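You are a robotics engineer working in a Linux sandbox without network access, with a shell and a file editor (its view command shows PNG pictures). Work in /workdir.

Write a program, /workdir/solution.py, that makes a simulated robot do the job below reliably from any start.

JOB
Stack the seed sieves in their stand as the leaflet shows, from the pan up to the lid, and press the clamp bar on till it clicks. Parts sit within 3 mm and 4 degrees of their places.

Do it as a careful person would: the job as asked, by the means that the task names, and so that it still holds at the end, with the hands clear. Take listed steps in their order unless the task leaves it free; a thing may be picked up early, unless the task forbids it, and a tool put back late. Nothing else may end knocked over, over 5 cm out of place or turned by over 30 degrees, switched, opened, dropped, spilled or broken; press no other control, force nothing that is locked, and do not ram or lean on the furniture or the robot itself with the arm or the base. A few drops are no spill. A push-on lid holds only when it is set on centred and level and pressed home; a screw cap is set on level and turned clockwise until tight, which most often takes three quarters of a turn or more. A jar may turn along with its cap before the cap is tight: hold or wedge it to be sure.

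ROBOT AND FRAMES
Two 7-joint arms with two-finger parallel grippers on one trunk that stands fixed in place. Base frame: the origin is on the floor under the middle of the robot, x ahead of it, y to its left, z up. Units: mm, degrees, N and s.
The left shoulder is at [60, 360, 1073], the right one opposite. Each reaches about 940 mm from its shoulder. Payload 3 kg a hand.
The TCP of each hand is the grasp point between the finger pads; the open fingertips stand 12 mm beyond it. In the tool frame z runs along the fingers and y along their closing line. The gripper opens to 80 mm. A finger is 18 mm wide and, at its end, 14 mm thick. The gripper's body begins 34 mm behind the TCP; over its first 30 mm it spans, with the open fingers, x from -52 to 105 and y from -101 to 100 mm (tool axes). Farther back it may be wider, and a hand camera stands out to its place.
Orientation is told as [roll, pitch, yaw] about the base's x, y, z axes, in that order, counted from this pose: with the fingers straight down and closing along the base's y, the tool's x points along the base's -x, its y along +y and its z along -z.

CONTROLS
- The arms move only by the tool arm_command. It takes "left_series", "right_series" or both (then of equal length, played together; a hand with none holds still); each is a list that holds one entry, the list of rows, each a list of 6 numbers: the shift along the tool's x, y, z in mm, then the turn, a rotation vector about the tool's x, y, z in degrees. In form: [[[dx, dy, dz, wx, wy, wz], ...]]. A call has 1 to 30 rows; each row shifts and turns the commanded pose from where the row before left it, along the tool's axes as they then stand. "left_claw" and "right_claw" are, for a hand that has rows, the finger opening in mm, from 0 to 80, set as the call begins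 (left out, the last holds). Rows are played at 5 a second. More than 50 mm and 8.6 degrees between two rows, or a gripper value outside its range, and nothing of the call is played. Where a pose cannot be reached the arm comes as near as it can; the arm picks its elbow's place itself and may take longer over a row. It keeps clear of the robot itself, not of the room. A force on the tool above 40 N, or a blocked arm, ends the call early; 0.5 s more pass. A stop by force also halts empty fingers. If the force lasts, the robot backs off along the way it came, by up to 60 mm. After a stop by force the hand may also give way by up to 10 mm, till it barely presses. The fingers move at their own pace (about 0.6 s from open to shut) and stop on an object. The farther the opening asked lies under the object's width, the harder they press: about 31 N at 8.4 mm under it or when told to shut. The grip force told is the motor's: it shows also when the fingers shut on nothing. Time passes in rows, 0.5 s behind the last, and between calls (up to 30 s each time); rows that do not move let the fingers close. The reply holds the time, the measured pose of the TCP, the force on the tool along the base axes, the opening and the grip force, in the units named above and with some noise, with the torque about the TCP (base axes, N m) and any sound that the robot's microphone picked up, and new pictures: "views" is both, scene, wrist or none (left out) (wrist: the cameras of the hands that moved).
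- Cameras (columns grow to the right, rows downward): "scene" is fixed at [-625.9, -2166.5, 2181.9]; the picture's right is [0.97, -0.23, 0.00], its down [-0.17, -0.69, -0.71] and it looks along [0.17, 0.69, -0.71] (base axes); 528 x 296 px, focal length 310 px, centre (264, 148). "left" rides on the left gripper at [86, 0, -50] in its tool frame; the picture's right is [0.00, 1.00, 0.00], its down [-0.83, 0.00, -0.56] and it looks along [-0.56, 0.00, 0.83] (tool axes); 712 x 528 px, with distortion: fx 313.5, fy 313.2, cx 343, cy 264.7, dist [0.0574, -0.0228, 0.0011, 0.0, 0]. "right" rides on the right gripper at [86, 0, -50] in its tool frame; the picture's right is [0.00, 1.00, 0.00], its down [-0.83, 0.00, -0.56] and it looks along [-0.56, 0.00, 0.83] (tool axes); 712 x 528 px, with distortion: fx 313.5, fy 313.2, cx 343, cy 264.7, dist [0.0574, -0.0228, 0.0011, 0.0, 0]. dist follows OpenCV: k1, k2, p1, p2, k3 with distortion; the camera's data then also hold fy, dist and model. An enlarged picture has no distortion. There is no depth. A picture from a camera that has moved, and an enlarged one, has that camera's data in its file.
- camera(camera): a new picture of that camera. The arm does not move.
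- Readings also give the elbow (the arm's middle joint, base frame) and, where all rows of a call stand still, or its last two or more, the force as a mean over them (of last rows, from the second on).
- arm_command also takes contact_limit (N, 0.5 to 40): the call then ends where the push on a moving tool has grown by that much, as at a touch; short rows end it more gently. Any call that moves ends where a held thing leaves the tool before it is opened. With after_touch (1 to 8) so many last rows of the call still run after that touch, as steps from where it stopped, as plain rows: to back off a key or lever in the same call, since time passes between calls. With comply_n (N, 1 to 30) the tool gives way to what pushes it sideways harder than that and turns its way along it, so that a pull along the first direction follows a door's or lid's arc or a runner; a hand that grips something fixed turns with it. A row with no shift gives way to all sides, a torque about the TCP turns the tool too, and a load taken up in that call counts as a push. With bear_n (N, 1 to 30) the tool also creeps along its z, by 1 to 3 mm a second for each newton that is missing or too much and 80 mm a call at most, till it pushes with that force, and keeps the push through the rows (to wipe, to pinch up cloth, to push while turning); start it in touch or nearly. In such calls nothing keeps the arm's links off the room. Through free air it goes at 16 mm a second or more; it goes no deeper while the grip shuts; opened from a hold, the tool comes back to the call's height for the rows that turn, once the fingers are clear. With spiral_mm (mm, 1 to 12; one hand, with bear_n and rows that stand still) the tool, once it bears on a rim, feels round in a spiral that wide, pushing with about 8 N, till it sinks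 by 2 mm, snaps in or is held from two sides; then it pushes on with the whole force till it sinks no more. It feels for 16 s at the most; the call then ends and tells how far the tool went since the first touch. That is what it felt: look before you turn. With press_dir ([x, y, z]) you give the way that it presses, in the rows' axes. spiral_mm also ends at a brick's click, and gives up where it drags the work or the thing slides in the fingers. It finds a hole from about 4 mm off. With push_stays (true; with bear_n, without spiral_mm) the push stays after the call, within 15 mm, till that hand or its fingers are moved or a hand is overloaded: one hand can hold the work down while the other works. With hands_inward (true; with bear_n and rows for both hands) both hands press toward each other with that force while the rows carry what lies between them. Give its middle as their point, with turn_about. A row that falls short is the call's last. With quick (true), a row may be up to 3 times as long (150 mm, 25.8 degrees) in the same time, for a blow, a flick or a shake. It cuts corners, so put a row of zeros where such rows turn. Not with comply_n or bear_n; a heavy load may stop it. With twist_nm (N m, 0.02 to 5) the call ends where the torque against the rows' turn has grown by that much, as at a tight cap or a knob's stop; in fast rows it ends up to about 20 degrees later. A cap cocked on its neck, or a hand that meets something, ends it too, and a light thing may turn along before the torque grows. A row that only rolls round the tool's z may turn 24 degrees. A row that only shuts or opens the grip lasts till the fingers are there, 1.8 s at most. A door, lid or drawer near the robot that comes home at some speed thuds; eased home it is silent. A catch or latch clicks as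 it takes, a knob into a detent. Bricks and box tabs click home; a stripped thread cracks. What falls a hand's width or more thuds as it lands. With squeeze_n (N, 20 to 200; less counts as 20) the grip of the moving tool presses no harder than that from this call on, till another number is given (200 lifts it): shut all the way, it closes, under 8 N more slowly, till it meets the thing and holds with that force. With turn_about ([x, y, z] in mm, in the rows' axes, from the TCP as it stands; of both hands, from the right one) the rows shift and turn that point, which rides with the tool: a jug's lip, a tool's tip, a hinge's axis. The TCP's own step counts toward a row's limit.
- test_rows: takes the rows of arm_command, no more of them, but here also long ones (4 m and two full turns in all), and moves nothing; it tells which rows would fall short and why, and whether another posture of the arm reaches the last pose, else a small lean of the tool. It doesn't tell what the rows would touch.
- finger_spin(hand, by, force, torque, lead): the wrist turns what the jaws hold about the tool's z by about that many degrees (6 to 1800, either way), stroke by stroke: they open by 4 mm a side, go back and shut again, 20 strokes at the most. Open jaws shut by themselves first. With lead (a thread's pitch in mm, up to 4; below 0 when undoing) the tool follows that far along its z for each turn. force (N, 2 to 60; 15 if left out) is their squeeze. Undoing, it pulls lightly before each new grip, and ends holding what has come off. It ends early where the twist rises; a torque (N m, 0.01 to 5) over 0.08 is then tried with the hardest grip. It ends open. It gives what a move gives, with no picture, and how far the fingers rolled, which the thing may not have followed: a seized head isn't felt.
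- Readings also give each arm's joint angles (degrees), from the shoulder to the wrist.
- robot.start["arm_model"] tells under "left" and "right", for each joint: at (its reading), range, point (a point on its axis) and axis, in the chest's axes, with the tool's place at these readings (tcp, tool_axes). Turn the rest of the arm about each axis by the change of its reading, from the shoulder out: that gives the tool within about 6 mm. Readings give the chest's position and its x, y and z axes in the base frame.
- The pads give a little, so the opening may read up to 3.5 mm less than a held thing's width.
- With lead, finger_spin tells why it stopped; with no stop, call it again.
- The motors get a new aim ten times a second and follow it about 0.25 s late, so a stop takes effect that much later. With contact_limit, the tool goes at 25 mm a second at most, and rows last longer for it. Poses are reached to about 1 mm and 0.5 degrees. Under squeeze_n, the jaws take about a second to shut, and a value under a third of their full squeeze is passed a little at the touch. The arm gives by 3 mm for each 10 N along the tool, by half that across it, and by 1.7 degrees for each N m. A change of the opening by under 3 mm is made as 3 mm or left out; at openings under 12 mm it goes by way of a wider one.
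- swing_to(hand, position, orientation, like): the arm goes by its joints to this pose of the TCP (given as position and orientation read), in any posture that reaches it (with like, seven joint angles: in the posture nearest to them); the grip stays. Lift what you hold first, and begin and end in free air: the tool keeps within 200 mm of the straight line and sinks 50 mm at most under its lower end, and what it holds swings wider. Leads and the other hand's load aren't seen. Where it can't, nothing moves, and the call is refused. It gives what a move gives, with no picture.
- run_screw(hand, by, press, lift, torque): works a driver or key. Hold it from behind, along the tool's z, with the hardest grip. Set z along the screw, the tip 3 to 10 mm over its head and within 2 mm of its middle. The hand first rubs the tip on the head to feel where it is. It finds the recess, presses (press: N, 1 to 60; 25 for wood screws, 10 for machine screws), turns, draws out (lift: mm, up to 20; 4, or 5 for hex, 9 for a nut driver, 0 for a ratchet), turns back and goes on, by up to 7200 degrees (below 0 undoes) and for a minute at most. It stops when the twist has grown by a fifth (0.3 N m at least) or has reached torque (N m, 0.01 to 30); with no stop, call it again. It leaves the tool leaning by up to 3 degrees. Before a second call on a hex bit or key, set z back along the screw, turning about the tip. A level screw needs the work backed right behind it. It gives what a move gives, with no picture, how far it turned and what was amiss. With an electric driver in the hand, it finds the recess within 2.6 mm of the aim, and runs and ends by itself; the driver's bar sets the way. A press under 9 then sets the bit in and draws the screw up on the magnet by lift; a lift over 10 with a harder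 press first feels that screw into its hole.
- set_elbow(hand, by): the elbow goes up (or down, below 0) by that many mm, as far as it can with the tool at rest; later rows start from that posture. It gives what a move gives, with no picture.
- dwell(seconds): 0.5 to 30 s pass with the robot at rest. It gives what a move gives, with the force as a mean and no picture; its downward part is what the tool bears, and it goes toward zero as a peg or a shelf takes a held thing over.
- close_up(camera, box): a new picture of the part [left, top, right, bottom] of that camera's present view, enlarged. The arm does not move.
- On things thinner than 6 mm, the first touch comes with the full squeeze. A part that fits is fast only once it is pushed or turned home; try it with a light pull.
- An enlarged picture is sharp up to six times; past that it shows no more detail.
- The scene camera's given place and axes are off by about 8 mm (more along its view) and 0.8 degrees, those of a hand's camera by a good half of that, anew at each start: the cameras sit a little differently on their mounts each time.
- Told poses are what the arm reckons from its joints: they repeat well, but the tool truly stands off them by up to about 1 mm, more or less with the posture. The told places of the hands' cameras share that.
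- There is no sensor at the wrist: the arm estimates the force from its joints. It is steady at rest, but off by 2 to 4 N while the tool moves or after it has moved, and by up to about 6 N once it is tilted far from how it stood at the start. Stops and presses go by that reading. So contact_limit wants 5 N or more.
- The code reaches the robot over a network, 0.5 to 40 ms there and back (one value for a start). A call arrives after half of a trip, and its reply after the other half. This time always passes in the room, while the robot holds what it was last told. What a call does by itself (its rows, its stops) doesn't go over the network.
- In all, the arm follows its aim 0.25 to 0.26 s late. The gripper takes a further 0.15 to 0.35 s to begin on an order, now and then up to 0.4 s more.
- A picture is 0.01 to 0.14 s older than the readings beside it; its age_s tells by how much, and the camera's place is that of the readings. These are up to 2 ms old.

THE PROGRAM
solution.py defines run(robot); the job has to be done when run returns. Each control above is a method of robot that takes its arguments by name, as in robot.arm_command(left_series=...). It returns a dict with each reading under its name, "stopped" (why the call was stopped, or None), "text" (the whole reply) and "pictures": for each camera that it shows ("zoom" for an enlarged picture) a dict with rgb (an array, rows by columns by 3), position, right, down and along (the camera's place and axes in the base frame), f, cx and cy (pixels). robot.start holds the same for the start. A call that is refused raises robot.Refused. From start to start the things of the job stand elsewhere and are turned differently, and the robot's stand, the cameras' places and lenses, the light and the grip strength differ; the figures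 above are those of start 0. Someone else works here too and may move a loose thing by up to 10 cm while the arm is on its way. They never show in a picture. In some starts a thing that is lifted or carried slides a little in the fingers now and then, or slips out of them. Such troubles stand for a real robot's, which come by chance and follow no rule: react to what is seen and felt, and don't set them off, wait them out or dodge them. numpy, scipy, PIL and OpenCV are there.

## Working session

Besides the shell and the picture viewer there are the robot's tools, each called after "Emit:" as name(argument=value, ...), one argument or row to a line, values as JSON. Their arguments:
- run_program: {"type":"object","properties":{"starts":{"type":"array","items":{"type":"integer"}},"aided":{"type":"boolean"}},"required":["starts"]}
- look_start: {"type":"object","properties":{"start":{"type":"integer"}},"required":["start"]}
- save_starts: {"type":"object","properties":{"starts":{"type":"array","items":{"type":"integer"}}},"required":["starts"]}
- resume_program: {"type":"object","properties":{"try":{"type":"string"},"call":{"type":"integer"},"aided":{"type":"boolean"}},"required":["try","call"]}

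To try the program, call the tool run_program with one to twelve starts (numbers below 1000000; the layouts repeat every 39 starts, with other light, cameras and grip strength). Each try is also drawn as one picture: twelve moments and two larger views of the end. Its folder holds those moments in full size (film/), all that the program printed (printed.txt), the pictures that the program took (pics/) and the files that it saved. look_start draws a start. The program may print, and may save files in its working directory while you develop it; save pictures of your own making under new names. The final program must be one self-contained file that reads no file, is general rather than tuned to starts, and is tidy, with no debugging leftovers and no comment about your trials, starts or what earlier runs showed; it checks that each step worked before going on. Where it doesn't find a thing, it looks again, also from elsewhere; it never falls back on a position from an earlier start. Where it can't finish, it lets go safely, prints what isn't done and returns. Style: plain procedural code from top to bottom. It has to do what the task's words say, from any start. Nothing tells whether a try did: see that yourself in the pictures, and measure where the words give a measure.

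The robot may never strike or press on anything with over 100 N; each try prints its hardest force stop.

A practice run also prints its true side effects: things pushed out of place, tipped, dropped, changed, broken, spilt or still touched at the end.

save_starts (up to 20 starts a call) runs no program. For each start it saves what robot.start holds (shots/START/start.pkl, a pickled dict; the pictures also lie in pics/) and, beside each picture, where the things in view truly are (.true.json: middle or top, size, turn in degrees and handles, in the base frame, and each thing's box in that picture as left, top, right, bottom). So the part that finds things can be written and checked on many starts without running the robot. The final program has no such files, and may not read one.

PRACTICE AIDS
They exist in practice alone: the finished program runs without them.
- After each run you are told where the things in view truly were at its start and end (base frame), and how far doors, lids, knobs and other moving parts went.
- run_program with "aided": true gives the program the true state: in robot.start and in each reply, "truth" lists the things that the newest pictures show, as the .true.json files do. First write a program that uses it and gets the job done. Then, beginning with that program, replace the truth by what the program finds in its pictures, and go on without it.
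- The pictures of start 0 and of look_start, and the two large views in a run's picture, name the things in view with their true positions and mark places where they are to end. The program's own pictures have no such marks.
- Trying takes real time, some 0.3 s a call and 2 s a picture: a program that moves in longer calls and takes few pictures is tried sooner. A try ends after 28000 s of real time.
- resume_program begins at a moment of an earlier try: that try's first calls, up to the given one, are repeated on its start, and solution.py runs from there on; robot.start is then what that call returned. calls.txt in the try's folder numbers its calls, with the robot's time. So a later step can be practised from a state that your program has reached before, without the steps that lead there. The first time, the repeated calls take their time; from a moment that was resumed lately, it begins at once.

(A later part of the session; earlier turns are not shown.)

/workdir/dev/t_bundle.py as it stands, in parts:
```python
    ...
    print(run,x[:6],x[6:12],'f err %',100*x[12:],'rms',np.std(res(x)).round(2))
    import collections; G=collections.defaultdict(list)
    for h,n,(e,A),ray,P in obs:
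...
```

```bash
cd /workdir && echo 84; grep -B24 -m1 'SEATED blue' runs/011_start84/log.txt | cut -c1-200 | sed 's/elbow (.*//'; echo 89; grep -B32 -m1 'SEATED lid' runs/011_start89/log.txt | cut -c1-200 | sed 's/elbow (.*//'
```

```text
84
 120.9    fit blue [610.0 45.7 793.6] moved [1.2 0.7 0.5] yaw 140.50 tilt [-0.1 0.1] q 0.84 err[1.0 -1.3 -5.4] true yaw -6.0 tilt 1
 120.9    label 123.00 sharp 4.663 this (123.00 2.45)
 120.9    held {name=blue centre=[1.1 0.6 30.3] label=123.00 sharpness=4.66}
 120.9    fit base [607.6 43.7 733.7] moved [-1.0 -1.1 -6.3] yaw 174.31 tilt [0.0 0.0] q 0.81 err[0.6 -0.3 -6.3] true yaw -6.0 tilt 0
 120.9    fit pan [612.4 42.1 754.7] moved [3.3 -2.9 0.7] yaw -0.00 tilt [-0.0 0.0] q 0.42 err[4.4 -1.9 0.7] true yaw -13.0 tilt 0
 120.9    aim [611.4 42.4 775.0] err[4.4 -1.6 35.0] true yaw -6.0 tilt 0 consensus err[1.6 0.7 0.0] true yaw -6.0 tilt 0
 120.9       #57 l 1 {contact_limit=9.00} -> [609.8 43.4 815.0] [0.2 1.1 141.1] F [-0.6 0.4 0.5] w 57.00   
 122.0       #58 l 1 {contact_limit=9.00} -> [610.8 43.9 814.8] [0.0 0.6 141.6] F [-0.6 0.4 0.5] w 57.00   
 122.7       #59 picture left
 122.7    fit blue [611.6 42.9 784.7] moved [-0.0 0.3 0.2] yaw 141.50 tilt [0.3 -0.3] q 0.84 err[0.6 -1.1 -5.3] true yaw -5.0 tilt 0
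 122.7    fit blue [611.6 42.9 784.7] moved [-0.0 0.3 0.2] yaw 141.50 tilt [0.3 -0.3] q 0.84 err[0.6 -1.1 -5.3] true yaw -5.0 tilt 0
 122.7    fit blue [611.6 42.9 784.7] moved [-0.0 0.3 0.2] yaw 141.50 tilt [0.3 -0.3] q 0.84 err[0.6 -1.1 -5.3] true yaw -5.0 tilt 0
 122.7    label 123.00 sharp 7.117 this (123.00 2.45)
 122.7    held {name=blue centre=[0.9 0.3 30.1] label=123.00 sharpness=7.12}
 122.7    fit base [607.1 44.2 739.9] moved [-1.5 -0.5 -0.1] yaw 174.45 tilt [0.0 -0.0] q 0.68 err[0.1 0.2 -0.1] true yaw -6.0 tilt 0
 122.7    fit pan [612.7 41.9 754.4] moved [3.7 -3.1 0.4] yaw 0.00 tilt [-0.0 0.0] q 0.42 err[4.7 -2.1 0.4] true yaw -13.0 tilt 0
 122.7    aim [611.8 42.3 775.0] err[4.8 -1.7 35.0] true yaw -6.0 tilt 0 consensus err[1.6 0.7 0.0] true yaw -6.0 tilt 0
 122.7       #60 l 10 {contact_limit=6.00} -> [611.7 43.2 804.9] [-0.5 1.5 141.2] F [-0.7 0.7 2.1] w 57.00 stopped in row 10 (left hand): the force on the tool changed by as much as was asked; the   e
 125.7 touch_down left -0.20
 125.7       #61 l 1 {left_claw=72.00} -> [611.3 44.1 805.0] [-0.2 0.9 141.2] F [-0.9 0.4 0.3] w 71.80   
 126.8       #62 l 3  -> [611.1 44.0 871.2] [-0.2 1.0 141.1] F [-0.6 0.2 -0.4] w 71.80   
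 127.9       #63 picture left
 127.9    fit blue [612.3 43.8 770.7] moved [3.7 -0.9 -4.3] yaw 0.13 tilt [-10.1 1.4] q 0.77 err[2.3 -0.2 -1.3] true yaw -5.0 tilt 11
 127.9    label 264.00 sharp 0.506 this (264.00 0.51)
 127.9 SEATED blue
89
 432.3       #217 l 1  -> [438.7 -11.5 790.9] [-0.2 -0.2 -89.8] F [0.7 0.2 2.4] w 45.10   
 433.0       #218 l 1  -> [438.6 -10.2 789.3] [0.1 0.2 -90.1] F [0.4 -1.0 0.4] w 45.10   
 433.7       #219 l 1 {contact_limit=9.00} -> [439.0 -10.0 764.9] [0.0 0.2 -90.1] F [3.1 -0.4 1.0] w 45.10   
 435.2       #220 picture left
 435.2    fit lid [439.7 -11.8 740.1] moved [0.9 -1.4 0.1] yaw -0.00 tilt [0.0 -0.0] q 0.85 err[0.7 -3.8 0.1] true yaw 59.0 tilt 0
 435.2       #221 l 1 {left_claw=0.00} -> [438.9 -10.0 765.0] [0.0 0.2 -90.1] F [3.2 -0.3 0.9] w 18.70   
 437.0       #222 l 9  -> [439.8 -8.6 984.6] [-0.1 0.2 -90.0] F [0.8 -0.2 -0.2] w 18.70   
 439.3       #223 l 3  -> [487.5 -92.2 986.0] [0.5 0.0 -105.4] F [1.8 0.5 0.5] w 18.70   
 440.4       #224 
 442.1       #225 l 1  -> [487.8 -91.1 984.9] [0.0 0.4 -105.3] F [2.1 -0.6 -0.2] w 18.70   
 442.8       #226 picture left
 442.8    fit lid [487.9 -90.8 959.2] moved [0.2 0.5 -0.7] yaw -105.20 tilt [0.2 0.6] q 0.42 err[-0.1 -1.8 -0.8] true yaw 44.0 tilt 0
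 442.8    fit lid [488.0 -90.1 962.5] moved [0.2 1.3 2.6] yaw -105.20 tilt [1.3 4.7] q 0.50 err[-0.0 -1.1 2.5] true yaw 44.0 tilt 0
 442.8    fit lid [486.8 -90.3 949.4] moved [-0.9 1.1 -10.5] yaw -105.20 tilt [-3.7 -13.7] q 0.71 err[-1.2 -1.3 -10.6] true yaw 44.0 tilt 0
 442.8    held {name=lid centre=[0.3 -1.2 35.5]}
 442.8    fit base [487.9 -93.8 737.8] moved [0.1 -1.9 -2.2] yaw 2.87 tilt [0.0 0.0] q 0.71 err[-1.1 -2.8 -2.2] true yaw 2.0 tilt 0
 442.8       #227 l 2 {contact_limit=9.00} -> [491.8 -84.6 932.2] [-0.2 -14.0 -105.6] F [1.1 -0.3 1.1] w 18.70   
 445.6       #228 picture left
 445.6    fit lid [489.1 -93.8 897.6] moved [0.8 -1.5 -0.1] yaw -105.55 tilt [0.4 0.5] q 0.67 err[-2.9 -7.8 -0.4] true yaw 43.0 tilt 14
 445.6    fit lid [488.8 -95.0 897.2] moved [0.4 -2.8 -0.5] yaw -105.55 tilt [0.7 1.6] q 0.69 err[-3.2 -9.0 -0.8] true yaw 43.0 tilt 14
 445.6    fit lid [488.4 -96.2 896.8] moved [0.1 -3.9 -0.9] yaw -105.54 tilt [1.0 2.7] q 0.65 err[-3.6 -10.2 -1.2] true yaw 43.0 tilt 14
 445.6    held {name=lid centre=[-2.1 -0.0 36.6]}
 445.6    fit base [487.9 -92.8 737.9] moved [0.0 -0.4 -2.1] yaw 2.46 tilt [0.0 -0.0] q 0.64 err[-1.1 -1.8 -2.1] true yaw 2.0 tilt 0
 445.6    fit red [487.4 -93.4 858.0] moved [-0.4 -1.6 -1.0] yaw 0.00 tilt [-0.0 -0.0] q 0.87 err[-0.6 -1.4 -1.0] true yaw -179.0 tilt 0
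 445.6    aim [487.9 -92.8 880.0] err[-1.1 -1.8 140.0] true yaw 2.0 tilt 0 consensus err[-1.2 -1.4 0.0] true yaw 2.0 tilt 0
 445.6       #229 l 1 {contact_limit=9.00} -> [490.2 -83.4 925.9] [0.2 -12.6 -105.7] F [1.4 -0.6 0.2] w 18.70   
 446.5       #230 l 10 {contact_limit=6.00} -> [490.8 -83.5 915.8] [0.0 -12.3 -105.3] F [1.2 -0.3 2.2] w 18.70 stopped in row 10 (left hand): the force on the tool changed by as much as was asked; the
 449.2 touch_down left 0.51
 449.2       #231 l 1 {left_claw=45.00} -> [490.0 -83.4 915.6] [-0.1 -12.3 -105.3] F [0.4 1.3 1.3] w 44.70   
 450.3       #232 l 3  -> [490.1 -83.9 980.7] [-0.1 -12.3 -105.3] F [0.6 1.0 -0.4] w 44.70   
 451.4       #233 picture left
 451.4    fit lid [487.7 -91.5 879.4] moved [-0.1 0.8 -0.6] yaw -0.03 tilt [-0.8 -3.9] q 0.59 err[-1.3 -2.5 7.4] true yaw 43.0 tilt 15
 451.4 SEATED lid
```

```bash
cd /workdir && sed -i "s|    import collections; G=|    np.save(f'/workdir/runs/{run}/mounts.npy',x[:12]); V=views_of(run); print('   first',[next(v for v in V[6:] if v['hand']==h)['mount'].round(1) for h in ('left','right')],'last',[[v for v in V if v['hand']==h][-1]['mount'].round(1) for h in ('left','right')])\n    import collections; G=|" dev/t_bundle.py && (python3 dev/t_bundle.py 010_start15 011_start{78,79,80,81,82,83} > /tmp/b1.txt 2>&1 & python3 dev/t_bundle.py 011_start{84,85,86,87,88,89} > /tmp/b2.txt 2>&1; wait; cat /tmp/b1.txt /tmp/b2.txt | sed 's/array//g')
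```

```text
010_start15 [-0.65  2.5  -2.81 -0.43 -0.11 -0.08] [-2.67  1.37 -0.79  0.12  0.19 -0.37] f err % [0.02 0.03] rms 0.65
   first [([ 0.1,  2.6,  0. , -0.5, -0.1,  0. ]), ([-0.8,  0.5,  2.6, -0. , -0. , -0.2])] last [([ 0.4,  2.8, -1.9, -0.4, -0.2,  0.1]), ([-2.3,  1. ,  0.2,  0.1,  0.1, -0.2])]
bar/0: 0.5±0.3(5)  bar/1: 0.7±0.4(6)  bar/2: 0.6±0.3(20)  barH/0: 0.8±0.2(2)  base/0: 1.4±0.0(3)  base/1: 1.4±1.1(17)  base/2: 1.2±1.4(10)  lid/0: 0.6±0.3(2)  lid/1: 0.1±1.4(7)  lid/2: -0.1±0.4(29)  lidH/0: 0.9±0.0(1)  pan/0: 1.0±0.1(3)  pan/1: -4.4±0.0(1)  pan/2: -0.2±0.2(8)  panH/0: -0.0±0.4(2)  sieve/0: 1.0±0.3(19)  sieve/1: 0.5±1.4(32)  sieve/2: 0.3±0.9(97)  sieveH/0: 0.2±0.8(10)  stand/0: 0.9±0.0(1)  stand/1: 2.2±0.0(2)  stand/2: 2.4±0.5(12)
011_start78 [  2.54   1.9  -12.13   0.56  -0.28  -0.24] [-0.1  -2.09  0.04  0.12 -0.31 -0.65] f err % [0.36 0.08] rms 0.9
   first [([  2.1,   0.9, -12. ,   0.4,  -0.2,  -0.1]), ([-1.2, -3.5,  0.4, -0. , -0.2, -0.5])] last [([  1.1,   0.7, -11.5,   0.4,  -0.1,  -0.1]), ([-1.3, -2.1, -0.6,  0.1, -0.1, -0.5])]
bar/0: -0.2±0.1(2)  bar/1: 0.5±0.2(8)  bar/2: 0.4±0.2(20)  barH/0: -0.2±0.0(1)  base/0: 1.1±0.3(3)  base/1: 1.3±0.5(18)  base/2: 0.7±0.7(10)  lid/0: 2.6±2.1(6)  lid/2: 0.3±0.5(16)  lidH/0: 0.1±0.1(2)  pan/0: 0.9±0.2(2)  pan/1: -4.1±0.0(1)  pan/2: -0.2±0.6(5)  panH/0: 0.7±0.0(1)  sieve/0: 0.6±0.7(34)  sieve/1: 0.4±0.7(19)  sieve/2: 0.4±0.8(72)  sieveH/0: -0.6±0.9(11)  stand/0: 0.4±0.0(1)  stand/1: 2.0±0.0(1)  stand/2: 2.2±0.3(5)
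011_start79 [-0.63 -3.63 -3.68 -0.09  0.42  0.48] [ 0.8   3.19  2.84 -0.04 -0.46 -0.  ] f err % [-0.1   0.27] rms 0.9
   first [([-0.3, -6.9, -4.7, -0.6,  0.3,  0. ]), ([-1.2,  2.9,  5.9, -0.1, -0.4, -0.5])] last [([-0.9, -4. , -4.6, -0.1,  0.4,  0.4]), ([ 0.9,  3.2,  3.6, -0. , -0.5, -0.2])]
bar/0: -0.1±0.6(5)  bar/1: 1.8±0.9(14)  bar/2: 0.2±0.5(22)  barH/0: -0.2±0.3(2)  base/0: 1.2±0.1(3)  base/1: 1.2±0.3(14)  base/2: 1.0±0.9(18)  lid/0: 2.1±1.3(3)  lid/1: 0.7±0.7(4)  lid/2: 0.3±0.5(33)  pan/0: 0.5±0.3(3)  pan/1: -3.8±0.0(1)  pan/2: -0.1±0.4(5)  panH/0: -0.4±0.1(3)  sieve/0: 0.6±0.8(22)  sieve/1: 0.5±0.8(11)  sieve/2: 0.5±0.9(82)  sieveH/0: -0.2±0.8(7)  stand/0: 0.1±0.2(2)  stand/1: 1.9±0.0(1)  stand/2: 2.5±0.3(6)
011_start80 [-1.69  2.12 -3.75  0.24 -0.07  0.1 ] [-1.38  1.37  2.21 -0.04  0.06  0.3 ] f err % [-0.41 -0.07] rms 0.79
   first [([-1.3, -0. , -7.9,  0. , -0.1,  0. ]), ([-3.1,  1.5, -1.4,  0. ,  0.2,  0. ])] last [([-1.9,  2.3, -6.1,  0.3, -0. ,  0.1]), ([-1.9,  1.5,  0.9, -0. ,  0.1,  0.3])]
bar/0: 1.4±0.3(5)  bar/1: 1.2±0.7(2)  bar/2: 0.8±0.2(31)  barH/0: 1.3±0.0(1)  base/0: 2.1±0.4(3)  base/1: 1.8±0.4(17)  base/2: 2.0±1.3(26)  lid/0: 4.5±1.8(2)  lid/1: 3.0±1.0(12)  lid/2: 0.9±0.8(17)  pan/0: 1.2±0.4(3)  pan/1: -3.3±0.0(1)  pan/2: -0.2±0.4(6)  panH/0: 1.2±0.0(1)  sieve/0: 1.5±0.7(31)  sieve/1: 1.4±0.5(14)  sieve/2: 1.0±0.9(72)  sieveH/0: 1.0±0.9(10)  stand/0: 1.0±0.0(1)  stand/1: 2.0±0.0(1)  stand/2: 2.7±0.6(6)
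011_start81 [-0.63  6.36 -5.57  0.13  0.08 -0.22] [ 1.98  2.7  -0.64  0.16 -0.06 -0.43] f err % [-0.04  0.2 ] rms 0.86
   first [([-0. ,  4.7, -3.1, -0.1, -0.1, -0.2]), ([ 1.6,  2.1,  3.1, -0. , -0. , -0.3])] last [([-0.3,  5.8, -5.6,  0. , -0. , -0.1]), ([ 1.9,  1.9, -0. ,  0.1, -0.1, -0.5])]
bar/0: 0.1±0.0(1)  bar/1: 0.2±0.3(8)  bar/2: 0.5±0.2(60)  base/0: 1.6±0.4(3)  base/1: 1.8±1.0(13)  base/2: 0.5±0.4(34)  lid/0: 3.2±1.6(2)  lid/1: 0.0±0.0(1)  lid/2: 0.3±0.5(34)  pan/0: 0.2±0.4(3)  pan/1: -3.9±0.0(1)  pan/2: -0.4±0.4(6)  panH/0: 0.0±0.0(1)  sieve/0: 1.0±0.4(20)  sieve/1: 0.8±0.9(15)  sieve/2: 0.2±0.8(42)  sieveH/0: 0.1±0.6(11)  stand/0: 0.0±0.0(1)  stand/1: 1.9±0.0(1)  stand/2: 2.0±0.2(3)
011_start82 [ 1.83  1.49 -8.81 -0.3  -0.06  0.1 ] [-5.11  2.31 -4.74  0.46 -0.13 -0.13] f err % [-0.27 -0.27] rms 0.56
   first [([  1.1,   0.1, -10. ,  -0.5,   0. ,   0.1]), ([-4.1,  0.5, -6.2,  0.3, -0.2, -0.1])] last [([  2.3,   1.4, -10.1,  -0.3,  -0.1,   0.1]), ([-5.1,  1.9, -6.2,  0.4, -0.1, -0.1])]
bar/0: 0.9±0.3(3)  bar/2: 0.4±0.5(14)  base/0: 2.0±0.3(3)  base/1: 1.6±0.6(16)  lid/0: 1.2±1.6(4)  lid/1: 1.5±1.0(12)  lid/2: -0.1±0.8(12)  lidH/0: 0.9±0.0(1)  pan/0: 1.2±0.2(3)  pan/1: -3.7±0.2(2)  pan/2: -1.1±0.3(5)  panH/0: 1.0±0.0(1)  sieve/0: 1.3±0.5(27)  sieve/1: 1.2±1.1(21)  sieve/2: 0.2±0.9(41)  sieveH/0: 0.7±0.9(13)  stand/0: 1.5±0.0(1)  stand/1: 1.9±0.0(1)  stand/2: 2.0±1.0(5)
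011_start83 [ 4.44  2.54  3.49 -0.2  -0.07  0.26] [ 3.49  8.77  5.4  -0.31  0.03 -0.01] f err % [0.13 0.1 ] rms 0.76
   first [([ 3.6,  0.2,  6.1, -0.5,  0. ,  0.2]), ([ 4.2,  9.3,  8.5, -0.3, -0.1,  0.1])] last [([ 4.6,  1.5,  4. , -0.3, -0.1,  0.2]), ([ 3.4,  8.5,  6.1, -0.4,  0. ,  0. ])]
bar/0: -0.3±0.3(4)  bar/1: 0.4±0.2(4)  bar/2: 0.5±0.3(21)  barH/0: -0.6±0.2(2)  base/0: 1.7±0.3(3)  base/1: 1.2±0.9(15)  base/2: 1.0±0.3(5)  lid/0: 1.0±1.5(4)  lid/1: 2.5±1.0(3)  lid/2: 0.5±0.4(13)  pan/0: 0.5±0.6(3)  pan/1: -3.6±0.0(1)  pan/2: 0.6±0.7(5)  panH/0: -0.5±0.0(1)  sieve/0: 0.8±0.6(23)  sieve/1: 0.5±1.3(10)  sieve/2: 1.1±0.8(38)  sieveH/0: -0.5±0.4(10)  stand/1: 2.1±0.0(1)  stand/2: 2.8±0.5(6)
011_start84 [ 0.22  4.56  2.27 -0.08 -0.13 -0.05] [-0.55 -0.69  1.02  0.03  0.13 -0.27] f err % [0.25 0.5 ] rms 1.12
   first [([-0.9,  0.5,  7.3, -0.6,  0.2, -0.1]), ([-1.6, -1.5,  8.2, -0.3,  0.1, -0. ])] last [([-2.1,  2.2,  6.8, -0.4,  0.2, -0.1]), ([-1. , -2.4,  7.5, -0.3,  0.1, -0.2])]
bar/1: 0.2±0.8(16)  bar/2: 0.2±0.4(36)  base/0: 1.1±0.3(12)  base/1: 0.3±0.3(11)  base/2: 1.8±1.6(54)  lid/1: -0.3±1.4(3)  lid/2: -0.5±0.5(57)  pan/0: 1.0±0.2(2)  pan/1: -3.6±0.1(2)  pan/2: 0.1±0.4(3)  panH/0: 0.3±0.2(2)  sieve/0: 0.7±1.2(27)  sieve/1: 0.4±0.8(26)  sieve/2: -0.2±0.9(232)  sieveH/0: -1.8±1.5(17)  stand/0: 1.1±0.0(1)  stand/1: 1.6±0.0(1)  stand/2: 2.2±0.9(6)
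011_start85 [ 0.03 -6.38 -0.34 -0.37  0.32  0.03] [-1.13 -3.82 -7.86 -0.16 -0.15  0.36] f err % [0.34 0.42] rms 0.76
   first [([ 1.1, -5. ,  2.5, -0.3,  0.2, -0. ]), ([-0.6, -5.3, -3.4, -0.4, -0.2,  0.4])] last [([ 0.5, -6.6,  0.5, -0.4,  0.3, -0. ]), ([-0.9, -4.4, -5.5, -0.2, -0.2,  0.4])]
bar/0: -0.1±0.1(2)  bar/1: -0.2±0.6(13)  bar/2: 0.1±0.3(40)  barH/0: -0.9±0.0(1)  base/0: 0.9±0.7(3)  base/1: 0.8±0.4(14)  base/2: 1.0±1.0(9)  lid/0: 2.1±1.6(3)  lid/1: -0.2±0.0(1)  lid/2: -0.1±0.4(29)  pan/0: 0.3±0.6(5)  pan/1: -2.8±0.0(1)  pan/2: -0.4±0.5(12)  sieve/0: 0.2±0.6(28)  sieve/1: 0.3±0.5(11)  sieve/2: 0.0±0.9(89)  sieveH/0: -0.6±0.9(8)  stand/0: -0.4±0.0(1)  stand/1: 1.9±0.3(2)  stand/2: 1.9±0.5(10)
011_start86 [-0.99 -1.46 -5.15 -0.26  0.29 -0.21] [ 6.57  3.61  6.9   0.21  0.1  -0.25] f err % [-0.16 -0.21] rms 0.64
   first [([-1.5, -1.8, -6.6, -0.3,  0.3, -0.2]), ([ 3.2,  3.2,  6.1,  0.1,  0.5, -0.4])] last [([-1.6, -2.1, -6.4, -0.3,  0.3, -0.2]), ([ 6.1,  3.7,  5.6,  0.2,  0.1, -0.3])]
bar/0: 0.7±0.2(5)  bar/1: 0.8±0.0(1)  bar/2: 0.5±0.2(17)  barH/0: 1.1±0.0(2)  base/0: 2.1±0.4(3)  base/1: 1.8±0.4(11)  base/2: 0.9±0.7(4)  lid/0: 3.0±2.0(3)  lid/1: 1.1±1.3(5)  lid/2: 0.9±0.6(21)  lidH/0: 1.3±0.3(2)  pan/0: 1.1±0.2(3)  pan/1: -3.6±0.0(1)  pan/2: 0.1±0.8(5)  panH/0: 1.0±0.0(1)  sieve/0: 1.2±0.5(26)  sieve/1: 0.7±0.6(16)  sieve/2: 0.5±1.1(38)  sieveH/0: 1.3±0.7(12)  stand/0: 0.8±0.0(1)  stand/1: 2.0±0.0(1)  stand/2: 2.2±0.9(5)
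011_start87 [ 0.05 -0.03 -1.67  0.04 -0.14  0.06] [ 2.32 -3.14 -1.15 -0.38  0.09 -0.22] f err % [0.15 0.11] rms 0.74
   first [([-0.5, -1.7, -0.7, -0.2, -0.1,  0. ]), ([ 1.4, -3.1,  0.4, -0.4,  0.2, -0.1])] last [([ 0.3,  0.3, -1. ,  0. , -0.2, -0. ]), ([ 2. , -2.4, -1.2, -0.3,  0.1, -0.2])]
bar/0: 0.5±0.3(6)  bar/1: 0.5±0.6(16)  bar/2: 0.6±0.2(13)  barH/0: 0.1±0.0(1)  base/0: 1.1±0.1(2)  base/1: 1.4±1.5(12)  base/2: 1.3±0.8(5)  lid/0: 1.6±0.5(3)  lid/1: 0.7±0.6(3)  lid/2: 0.4±0.5(17)  lidH/0: 0.3±0.0(1)  pan/0: 0.8±0.2(4)  pan/1: -3.9±0.0(1)  pan/2: -0.2±0.5(5)  panH/0: -0.4±0.5(2)  sieve/0: 0.8±0.5(24)  sieve/1: 0.8±1.5(9)  sieve/2: 0.2±0.8(32)  sieveH/0: -0.3±1.2(8)  stand/1: 2.2±0.0(1)  stand/2: 2.8±0.6(5)
011_start88 [ 1.45  1.75  0.01 -0.34  0.17  0.23] [-0.47 -1.4   0.51 -0.12 -0.02  0.39] f err % [-0.09 -0.  ] rms 0.66
   first [([ 0.8,  1.7, -1.4, -0.4,  0.2,  0.1]), ([-1.1, -1.2, -0.2, -0.1,  0. ,  0.3])] last [([ 1.4,  1.9, -1. , -0.3,  0.2,  0.2]), ([-0.3, -1.6,  0.1, -0.1, -0. ,  0.4])]
bar/0: 1.1±0.0(1)  bar/1: 1.0±0.2(9)  bar/2: 0.8±0.2(18)  base/0: 1.3±0.4(4)  base/1: 1.8±1.3(13)  base/2: 3.1±2.4(12)  lid/0: 1.6±1.7(6)  lid/1: 3.5±0.0(1)  lid/2: 0.3±0.8(22)  lidH/0: 1.0±0.3(2)  pan/0: 0.9±0.4(3)  pan/1: -2.6±1.3(2)  pan/2: -0.2±0.8(12)  panH/0: 0.3±0.3(2)  sieve/0: 1.2±0.7(28)  sieve/1: 0.9±1.1(23)  sieve/2: 0.4±0.7(92)  sieveH/0: 0.5±0.7(12)  stand/0: 0.6±0.0(1)  stand/1: 5.0±2.8(2)  stand/2: 2.3±1.0(6)
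011_start89 [-2.12 -3.27  3.31 -0.07 -0.05 -0.41] [ -3.47   1.05 -11.95  -0.29   0.12   0.23] f err % [0.93 0.56] rms 1.14
   first [([-2.4, -2.9,  5.5, -0.1, -0. , -0.3]), ([-2. ,  0.2, -9.4, -0.4, -0.1,  0.1])] last [([-2.2, -3.8,  5.3, -0.1, -0.1, -0.3]), ([ -2.8,   1.2, -11.5,  -0.2,   0. ,   0.1])]
bar/0: 0.5±0.3(2)  bar/1: 0.2±0.1(8)  bar/2: 0.4±0.2(60)  base/0: 0.9±0.3(2)  base/1: 1.0±1.1(11)  base/2: 0.9±0.8(60)  lid/0: 1.7±1.5(5)  lid/1: 2.1±0.2(4)  lid/2: 0.3±0.9(19)  pan/0: 0.2±0.4(5)  pan/1: -3.3±0.0(1)  pan/2: -0.5±0.8(11)  panH/0: -0.5±0.1(2)  sieve/0: 0.4±0.6(21)  sieve/1: 0.4±0.4(13)  sieve/2: 0.3±0.9(72)  sieveH/0: -0.8±0.4(11)  stand/0: -0.4±0.0(2)  stand/1: 1.4±0.2(2)  stand/2: 2.0±0.4(10)
```

```bash
cd /workdir && ls . src dev runs | head -120 && wc -l src/*.py && cat dev/build.sh && cat src/a_head.py src/b_vision.py
```

```text
.:
dev
pics
runs
shots
solution.py
src
start0
view

dev:
base.py
build.sh
col.py
data.py
debug.py
elbows.py
handm.py
layouts.py
layouts.txt
logm.py
mont.py
reach.py
t1.py
t_bar.py
t_bias.py
t_bundle.py
t_cal.py
t_close.py
t_far.py
t_held.py
t_label.py
t_label2.py
t_lens.py
t_plan.py
t_search.py

runs:
002_start1
004_start0
005_start0
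006_start0
007_start1
008_start15
009_start39
009_start42
009_start47
009_start49
009_start52
009_start60
009_start62
009_start64
009_start71
009_start73
009_start75
009_start77
010_start15
011_start78
011_start79
011_start80
011_start81
011_start82
011_start83
011_start84
011_start85
011_start86
011_start87
011_start88
011_start89

src:
a_head.py
b_vision.py
c_fit.py
d_plan.py
e_act.py
   87 src/a_head.py
  128 src/b_vision.py
  191 src/c_fit.py
  219 src/d_plan.py
  416 src/e_act.py
 1041 total
#!/bin/bash
cd /workdir; cat src/a_head.py src/b_vision.py src/c_fit.py src/d_plan.py src/e_act.py > solution.py
[ "$1" = final ] || cat dev/debug.py >> solution.py
python3 -c "import solution" && wc -l solution.py
"""Stack the seed sieves in their stand and press the clamp bar on.

Lengths are in mm, angles in degrees. A pose is a position and a matrix whose columns are its axes.
The place of a thing is the middle of its underside, and its yaw.
"""
import cv2
import numpy as np
from scipy.ndimage import uniform_filter1d
from scipy.spatial.transform import Rotation

# The parts, in the leaflet's order. The sieves' labels all face one long side of the stand.
SIEVES = ["blue", "green", "yellow", "orange", "red"]
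STACK = ["pan"] + SIEVES + ["lid"]
PARTS = STACK + ["bar"]
HUES = {"blue": 137, "green": -140, "yellow": -81, "orange": -58, "red": -7}
TABLE = 740.0
RADIUS, HEIGHT, SPIGOT, PITCH = 29.0, 27.0, 6.0, 21.0
LABEL_ARC = 54
BAR = (148.0, 22.0, 12.0)
BASE = (160.0, 96.0, 14.0)
POST_OFFSET, POST_HEIGHT = 60.0, 183.0
LEAFLET = (420.0, 193.0, 265.0)

# How each thing is gripped: the TCP's height over its underside, its width there, and the opening to pass it.
GRIPS = {**{name: (24.0, 57.5, 72.0) for name in ["pan"] + SIEVES}, "lid": (25.0, 19.0, 45.0), "bar": (14.0, 21.5, 45.0)}

# The robot. The hand's pieces are boxes in the tool frame: middle, half size, rounding about z.
SIDE = {"left": 1, "right": -1}
UP = np.array([0.0, 0.0, 1.0])
FINGERS_DOWN = np.diag([-1.0, 1.0, -1.0])
HAND = [((0, 0, -73), (8, 91, 39), 12), ((0, 0, -100), (0, 20, 12), 32), ((-41, 0, -64), (11, 16, 18), 0),
        ((92, 0, -67), (18, 12, 17), 0), ((57, 0, -88), (28, 5, 12), 0), ((0, 0, -150), (0, 0, 38), 44),
        ((0, 0, -134), (13, 70, 21), 20)]
UPPER_ARM, FOREARM, WRIST_BACK, WRIST_OFFSET = 326.5, 392.7, 207.0, 88.0
ELBOW_KINK = np.radians(12.1)
LEAST_ROOM, AMPLE_ROOM = 4.0, 14.0
TRANSIT, LOOK_HEIGHT = 985.0, 66.0
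PARK = np.array([330.0, 400.0, 1150.0])
OUTLOOKS = [((420, 100, 1130), -10, 22), ((600, 170, 1100), -100, 12), ((740, 80, 1090), -190, 22)]
MORE_OUTLOOKS = [((760, 20, 1060), -120, 30), ((520, -60, 1100), -150, 20), ((380, 60, 1100), -60, 25)]

# The map of the table.
CELL = 3.0
GRID = np.stack(np.meshgrid(np.arange(120, 1250, CELL), np.arange(-720, 560, CELL)), -1)


# ---------------------------------------------------------------- geometry

def wrap(angle):
    return (angle + 180.0) % 360.0 - 180.0


def unit(vector):
    return vector / np.linalg.norm(vector)


def heading(angle):
    a = np.radians(angle)
    return np.stack([np.cos(a), np.sin(a), np.zeros_like(a)], -1)


def bearing(vector):
    return np.degrees(np.arctan2(vector[..., 1], vector[..., 0]))


def turned(vector):
    return Rotation.from_rotvec(vector, degrees=True).as_matrix()


def ramp(value, zero, one):
    return np.clip((value - zero) / (one - zero), 0.0, 1.0)


def tool_axes(yaw, pitch=0.0):
    """With no pitch the fingers point down and the camera looks towards yaw."""
    return turned(UP * yaw) @ turned([0.0, pitch, 0.0]) @ FINGERS_DOWN


def tool_pose(reading, hand):
    axes = Rotation.from_euler("xyz", reading[hand + "_orientation"], degrees=True).as_matrix()
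    return np.array(reading[hand + "_position"], float), axes @ FINGERS_DOWN


def finger_boxes(opening):
    return [((0, side * (opening / 2 + out), z), half, 0) for side in (1, -1)
            for out, z, half in ((7.25, 1, (9, 7.25, 11)), (13.5, -22, (11, 13.5, 12)))]


# ---------------------------------------------------------------- pictures

def camera_pose(view):
    """Place and axes (right, down, along) of the camera, with the measured error of its mount."""
    picture, mount = view["picture"], view["mount"]
    axes = np.array([picture["right"], picture["down"], picture["along"]]).T
    return picture["position"] + axes @ mount[:3], axes @ turned(mount[3:])


def project(view, points):
    picture = view["picture"]
    eye, axes = camera_pose(view)
    local = (points - eye) @ axes
    depth = np.maximum(local[..., 2], 1e-3)
    x, y = local[..., 0] / depth, local[..., 1] / depth
    k1, k2, p1, p2, _ = picture["dist"]
    r2 = np.minimum(x * x + y * y, 2.5)
    stretch = 1 + k1 * r2 + k2 * r2 * r2
    u = x * stretch + 2 * p1 * x * y + p2 * (r2 + 2 * x * x)
    v = y * stretch + 2 * p2 * x * y + p1 * (r2 + 2 * y * y)
    return np.stack([picture["cx"] + picture["f"] * u, picture["cy"] + picture["fy"] * v], -1)


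def sample(image, pixels):
    pixels = np.clip(pixels, -1e4, 1e4).astype(np.float32)
    return cv2.remap(image, pixels[..., 0], pixels[..., 1], cv2.INTER_LINEAR)


def make_view(reading, hand, mount):
    """A picture with maps that tell how much each pixel looks like the table and like each thing."""
    view = {"picture": reading["pictures"][hand], "hand": hand, "mount": mount}
    light = cv2.GaussianBlur(view["picture"]["rgb"].astype(np.float32), (0, 0), 0.8) + 4
    red, blue = np.log(light[..., 0] / light[..., 1]), np.log(light[..., 2] / light[..., 1])
    teal = (red < -0.15) & (red > -0.8) & (np.abs(blue + 0.05) < 0.25)
    red, blue = [tint - (np.median(tint[teal]) if teal.any() else 0) for tint in (red, blue)]
    table = ramp(np.hypot(red, 0.7 * blue), 0.2, 0.07)
    hue = np.degrees(np.arctan2(blue - 0.04, red - 0.25))
    colour = np.hypot(blue - 0.04, red - 0.25)
    grey = ramp(red, 0.05, 0.2) * ramp(colour, 0.45, 0.25)
    around = [cv2.blur(cv2.blur(image, (91, 91)), (91, 91)) + 0.02 * image.mean() + 1e-6
              for image in (table * light[..., 1], table)]
    bright = light[..., 1] * around[1] / around[0]

    free = np.ones(table.shape, np.float32)
    position, axes = tool_pose(reading, hand)
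    corners = np.array([(x, y, z) for x in (1, -1) for y in (1, -1) for z in (1, -1)])
    for middle, half, _ in finger_boxes(reading[hand + "_gripper_width"]):
        pixels = project(view, position + (middle + corners * (np.array(half) + 4)) @ axes.T)
        cv2.fillConvexPoly(free, cv2.convexHull(pixels.astype(np.int32)), 0)

    view["maps"] = {name: ramp(colour, 0.35, 0.7) * ramp(np.abs(wrap(hue - own)), width, width / 2)
                    for (name, own), width in zip(HUES.items(), (40, 28, 16, 16, 32))}
    view["maps"].update(free=free, rgb=light, table=table, grey=grey, shine=np.log(light.sum(-1)),
                        light=grey * ramp(bright, 0.65, 1.0), dark=grey * ramp(bright, 1.2, 0.8))
    return view


# ---------------------------------------------------------------- finding things on the table

def table_map(views, channel, height):
    """One map of every view, laid on a level plane, and where each view sees that plane."""
    plane = np.dstack([GRID, np.full(GRID.shape[:2], TABLE + height)])
    pixels = [project(view, plane) for view in views]
    seen = np.array([sample(view["maps"]["free"], at) for view, at in zip(views, pixels)])
    return np.array([sample(view["maps"][channel], at) for view, at in zip(views, pixels)]) * seen, seen


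def mean_map(views, channel, height):
    values, seen = table_map(views, channel, height)
    return values.sum(0) / np.maximum(seen.sum(0), 1)


def share(image, mask):
    return cv2.filter2D(image, -1, (mask / mask.sum()).astype(np.float32), borderType=cv2.BORDER_CONSTANT)


def stencil(size, yaw, middle=(0, 0)):
    """For the cells round the middle: how far outside a disc (yaw None) or a rectangle they lie."""
    cells = int((np.hypot(size[0], size[1]) / 2 + 40) / CELL)
    x, y = np.meshgrid(*[np.arange(-cells, cells + 1) * CELL] * 2)
    if yaw is None:
        return np.hypot(x - middle[0], y - middle[1]) - size[0] / 2
    c, s, _ = heading(yaw)
    return np.maximum(np.abs(x * c + y * s) - size[0] / 2, np.abs(y * c - x * s) - size[1] / 2)


def best_match(scores, yaws):
    which, row, column = np.unravel_index(np.argmax(scores), np.shape(scores))
    place = {"centre": np.append(GRID[row, column], TABLE), "yaw": yaws[which]}
    return place, scores[which][row, column]


def search(views, name):
    """The spot where the thing's colour fills its shape with table all round it, and how well it does."""
    channel = {"pan": "light", "bar": "light", "lid": "dark", "stand": "grey"}.get(name, name)
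    height = {"lid": 8, "bar": 12, "stand": 10}.get(name, 18)
    size = {"bar": BAR, "stand": BASE}.get(name, (2 * RADIUS, 2 * RADIUS))
    own, table = mean_map(views, channel, height), mean_map(views, "table", height)
    yaws = np.arange(0.0, 180.0, 5.0) if name in ("bar", "stand") else [None]
    scores = []
    for yaw in yaws:
        out = stencil(size, yaw)
        inside, beside = (out < 0) & (out > (-9 if name in SIEVES else -50)), (out > 8) & (out < 20)
        score = (share(own, inside) - share(own, beside)) * share(table, beside)
        if name == "bar":
            ends = [stencil(size, None, heading(yaw) * x) < 4 - BAR[0] / 2 for x in (POST_OFFSET, -POST_OFFSET)]
            score *= ramp(share(own, ends[0] | ends[1]), 1.6, 0.6)
        scores.append(score * ramp(share(table, inside), 0.9, 0.0))
    return best_match(scores, yaws)


def bare_table(views):
    """Where some view shows the table's top."""
    return np.array([cv2.blur(layer, (3, 3)) for layer in table_map(views, "table", 0)[0]]).max(0)


def find_leaflet(views):
    """A leaflet is a large rectangle that no view shows as table, with table round it."""
    bare = bare_table(views)
    paper = mean_map(views, "grey", 0) * (1 - bare)
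    yaws = np.arange(0.0, 180.0, 3.0)
    scores = []
    for yaw in yaws:
        out = stencil(LEAFLET, yaw)
        scores.append(share(paper - 2 * bare, out < -3) * ramp(share(bare, (out > 3) & (out < 25)), 0.25, 1.0))
    return best_match(scores, yaws)
```

```bash
cd /workdir && cat src/c_fit.py
```

```text
# ---------------------------------------------------------------- fitting outlines

def arc(channel, radius, z, middle=0.0, half=180.0, sense=1, x=0.0):
    """An edge: its map, its points, and their tangents; the map falls off to the right of the tangent."""
    count = int(half * radius / 150) + 8
    angles = middle + half * np.linspace(-1, 1, count, endpoint=False) + half / count
    return channel, heading(angles) * radius + [x, 0, z], heading(angles + 90) * sense


def sides(channel, size, eye):
    """The edges of a box against what lies behind it; with no eye, those of its top."""
    edges = []
    for quarter in range(4):
        out, along = heading(90.0 * quarter), heading(90.0 * quarter + 90)
        depth, length = size[quarter % 2] / 2, size[1 - quarter % 2] / 2 - 4
        z = 0.0 if eye is not None and eye @ out > depth else size[2]
        steps = np.linspace(-length, length, int(length / 4) + 5)[:, None]
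        edges.append((channel, out * depth + along * steps + UP * z, along + 0 * steps))
    return edges


def outline(name, eye):
    """The edges of a thing in its own frame, as seen from eye."""
    if name == "bar":
        holes = [arc("shine", 4.7, BAR[2], sense=-1, x=x) for x in (POST_OFFSET, -POST_OFFSET)]
        return sides("grey", BAR, eye) + sides("shine", BAR, None) + holes
    if name in ("stand", "base"):
        ring = [arc("shine", 32.5, 20.0), arc("shine", 27.7, 20.0, sense=-1)]
        return sides("grey", BASE, eye) + (ring if name == "stand" else [])
    toward = bearing(eye)
    half = np.degrees(np.arccos(min(1.0, RADIUS / np.hypot(eye[0], eye[1]))))
    channel = {"pan": "light", "lid": "dark"}.get(name, name)
    edges = [arc(channel, RADIUS, SPIGOT, toward, half)]
    if name == "lid":
        if eye[2] > 1.1 * np.hypot(eye[0], eye[1]):
            return edges + [arc(channel, RADIUS, 9.0, toward + 180, 180 - half)]
        return edges + [arc(channel, RADIUS, 9.0, toward + side * 105, 30) for side in (1, -1)] + [arc(channel, 9.2, 25.7, toward + 180, 35)]
    edges.append(arc(channel, RADIUS, HEIGHT, toward + 180, 180 - half))
    if np.linalg.norm(eye) < 200:
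        edges += [arc("shine", RADIUS, HEIGHT, toward, half), arc("shine", RADIUS - 1.6, HEIGHT, sense=-1)]
    return edges


def find_edges(view, edges, centre, axes, window):
    """For each point of the edges: its pixel, its normal, and how far out and how strong the nearest edge is."""
    steps = np.arange(-window - 1.0, window + 1.1, 0.5)
    found = []
    for channel, points, tangents in edges:
        pixels = project(view, centre + points @ axes.T)
        along = project(view, centre + (points + 0.1 * tangents) @ axes.T) - pixels
        along /= np.linalg.norm(along, axis=1, keepdims=True) + 1e-9
        normals = along[:, ::-1] * [-1, 1]
        lines = pixels[:, None] + normals[:, None] * steps[:, None]
        profile = sum(sample(view["maps"][channel], lines + along[:, None] * k) for k in (-1.5, 0, 1.5)) / 3
        free = sample(view["maps"]["free"], lines) > 0.99
        drop = np.maximum(profile[:, :-4] - profile[:, 4:], 0) * free[:, :-4] * free[:, 4:]
        offsets = steps[2:-2]
        peak = np.argmax(drop * np.exp(-0.5 * (offsets / window) ** 2), axis=1)
        rgb = sample(view["maps"]["rgb"], lines)
        weight = np.sum((rgb[:, :-4] - rgb[:, 4:]) ** 2, -1) ** 2 * (np.abs(offsets - offsets[peak][:, None]) < 1.6) * (drop > 0)
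        strength = ramp(drop[np.arange(len(peak)), peak], *((0.03, 0.12) if channel == "shine" else (0.1, 0.35)))
        found.append((pixels, normals, weight @ offsets / (weight.sum(1) + 1e-9), strength, free[:, len(steps) // 2]))
    return [np.concatenate(column) for column in zip(*found)]


def fit(view, name, centre, axes, slack):
    """Fit a thing's outline to a view, starting at a pose.

    slack tells how far off the pose may be, along and about the thing's own axes.
    Gives the pose, and the share of the visible outline that lies on an edge.
    """
    eye = (camera_pose(view)[0] - centre) @ axes
    edges = outline(name, eye)
    points = np.concatenate([edge[1] for edge in edges])
    slack = np.append(np.maximum(slack, 1e-3), 0.7)
    change = np.zeros(7)

    def moved(by):
        return centre + axes @ by[:3], axes @ turned(by[3:6])

    window = np.clip(2 * slack[:3].max() * view["picture"]["f"] / np.linalg.norm(eye), 4, 45)
    for _ in range(7):
        pixels, normals, offsets, strength, seen = find_edges(view, edges, *moved(change), round(window))
        slopes = np.ones((len(points), 7))
        for k in range(6):
            middle, frame = moved(change + 0.1 * np.eye(7)[k])
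            slopes[:, k] = np.sum((project(view, middle + points @ frame.T) - pixels) * normals, axis=1) / 0.1
        offsets -= change[6]
        step = np.zeros(7)
        for scale in np.geomspace(window, max(window / 4, 1.0), 5):
            weight = strength / (1 + ((offsets - slopes @ step) / scale) ** 2) ** 2 / scale ** 2
            step = np.linalg.solve(slopes.T * weight @ slopes + np.diag(slack ** -2.0),
                                   slopes.T @ (weight * offsets) - change / slack ** 2)
        change += step
        window = max(window * 0.55, 3)
    parts = np.concatenate([np.full(len(edge[1]), 1 / len(edge[1]) / len(edges)) for edge in edges])
    quality = parts @ (strength * (np.abs(offsets - slopes @ step) < 1.5)) / max(parts @ seen, 0.5)
    return *moved(change), quality


def fit_upright(view, name, place, slack):
    """Fit a thing that stands level."""
    free_yaw = 0 if name in STACK else slack / 2
    centre, axes, quality = fit(view, name, place["centre"], turned(UP * (place["yaw"] or 0)),
                                [slack, slack, min(slack, 4), 0, 0, free_yaw])
    return {"centre": centre, "yaw": bearing(axes[:, 0]) if free_yaw else place["yaw"]}, quality


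def blank_out(view, name, centre, axes):
    """Keep later fits from using the pixels that a part covers."""
    if name == "bar":
        rim = np.array([(x, y, 0) for x in (1, -1) for y in (1, -1)]) * (np.array(BAR) / 2 + 1)
        points = [rim, rim + UP * BAR[2]]
    else:
        rim = heading(np.arange(0.0, 360.0, 10.0))
        points = [rim * (RADIUS - 1), rim * (RADIUS + 0.5) + UP * SPIGOT, rim * (RADIUS + 0.5) + UP * (9 if name == "lid" else HEIGHT)]
    pixels = project(view, centre + np.concatenate(points) @ axes.T)
    cv2.fillConvexPoly(view["maps"]["free"], cv2.convexHull(pixels.astype(np.int32)), 0)


def wall_marks(view, name, centre, axes):
    """For each degree round a sieve's wall: above 0 where the view shows label, below 0 where bare wall."""
    out = heading(np.arange(360.0)) @ axes.T
    wall = centre + RADIUS * out[:, None] + np.array([15.0, 17.0, 19.5, 25.5])[:, None] * axes[:, 2]
    ray = camera_pose(view)[0] - wall[:, 1]
    detail = view["picture"]["f"] * np.sum(ray * out, axis=1) / np.sum(ray * ray, axis=1)
    own, grey, free = [sample(view["maps"][channel], project(view, wall)) for channel in (name, "grey", "free")]
    clear = ramp(own[:, 3], 0.1, 0.4) * free.min(1) * ramp(detail, 0.08, 0.2)
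    return clear * detail ** 2 * np.mean((1 - own + grey) / 2 - own, axis=1, where=np.arange(4) < 3)


def label_of(marks):
    """The likeliest direction of the label, and how sharply one of its ends was seen."""
    def spread(width):
        return uniform_filter1d(marks, width, mode="wrap")

    middle = np.argmax(spread(LABEL_ARC + 1) + 0.02 * spread(2 * LABEL_ARC))
    near = spread(9)
    ends = [min(near[(middle + side * (LABEL_ARC // 2 - 6)) % 360], -near[(middle + side * (LABEL_ARC // 2 + 6)) % 360])
            for side in (1, -1)]
    return float(middle), max(ends)


def sight_of(view, place, fitted):
    """What a view tells about a place, in the camera's own frame."""
    eye, axes = camera_pose(view)
    return {"hand": view["hand"], "camera": camera_pose(dict(view, mount=np.zeros(6))), "place": place,
            "ray": (fitted["centre"] - eye) @ axes, "yaw": fitted["yaw"]}


def adjust(mounts, sights):
    """Correct the cameras' mounts and the places that were sighted, so that all sights agree."""
    places = list({id(sight["place"]): sight["place"] for sight in sights}.values())
    column = {id(place): 12 + 2 * k for k, place in enumerate(places)}
    rows, sums = np.zeros((len(sights), 3, 12 + 2 * len(places))), np.zeros((len(sights), 3))
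    for k, sight in enumerate(sights):
        (eye, axes), ray, place = sight["camera"], sight["ray"], sight["place"]
        first, spot, reach = 6 * list(SIDE).index(sight["hand"]), column[id(place)], np.linalg.norm(ray)
        lengthwise = np.outer(ray, ray) / reach ** 2
        trust = (np.eye(3) - lengthwise) / (0.4 + reach / 1000) + lengthwise / (0.5 + reach ** 2 / 15000)
        rows[k, :, first:first + 6] = trust @ np.hstack([np.eye(3), np.radians(np.cross(np.eye(3), ray)).T])
        rows[k, :, spot:spot + 2] = -trust @ axes.T[:, :2]
        sums[k] = trust @ ((place["centre"] - eye) @ axes - ray)
    prior = np.diag(np.append([5, 5, 8, 0.5, 0.5, 0.5] * 2, [100] * 2 * len(places)) ** -2.0)
    weight = np.ones(len(sights))
    for _ in range(12):
        values = np.linalg.solve(np.einsum("k,kia,kib->ab", weight, rows, rows) + prior,
                                 np.einsum("k,kia,ki->a", weight, rows, sums))
        weight = 1 / (1 + np.sum((rows @ values - sums) ** 2, axis=1) / 4)
    for k, hand in enumerate(SIDE):
        mounts[hand][:] = values[6 * k:6 * k + 6]
    for place in places:
        place["centre"][:2] += values[column[id(place)]:][:2]


def locate(views, mounts, sights, names, slack):
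    """Find things in a set of views. Gives those that more than one view confirms, and their sights."""
    places, new = {}, []
    for name in names:
        place, score = search(views, name)
        fits = [(view, *fit_upright(view, name, place, slack)) for view in views] if score > 0.1 else []
        own = [sight_of(view, place, fitted) for view, fitted, quality in fits if quality > 0.6]
        if len(own) > 1:
            if place["yaw"] is not None:
                place["yaw"] += np.median([wrap(sight["yaw"] - place["yaw"]) for sight in own])
            places[name] = place
            new += own
    adjust(mounts, sights + new)
    return places, new
```

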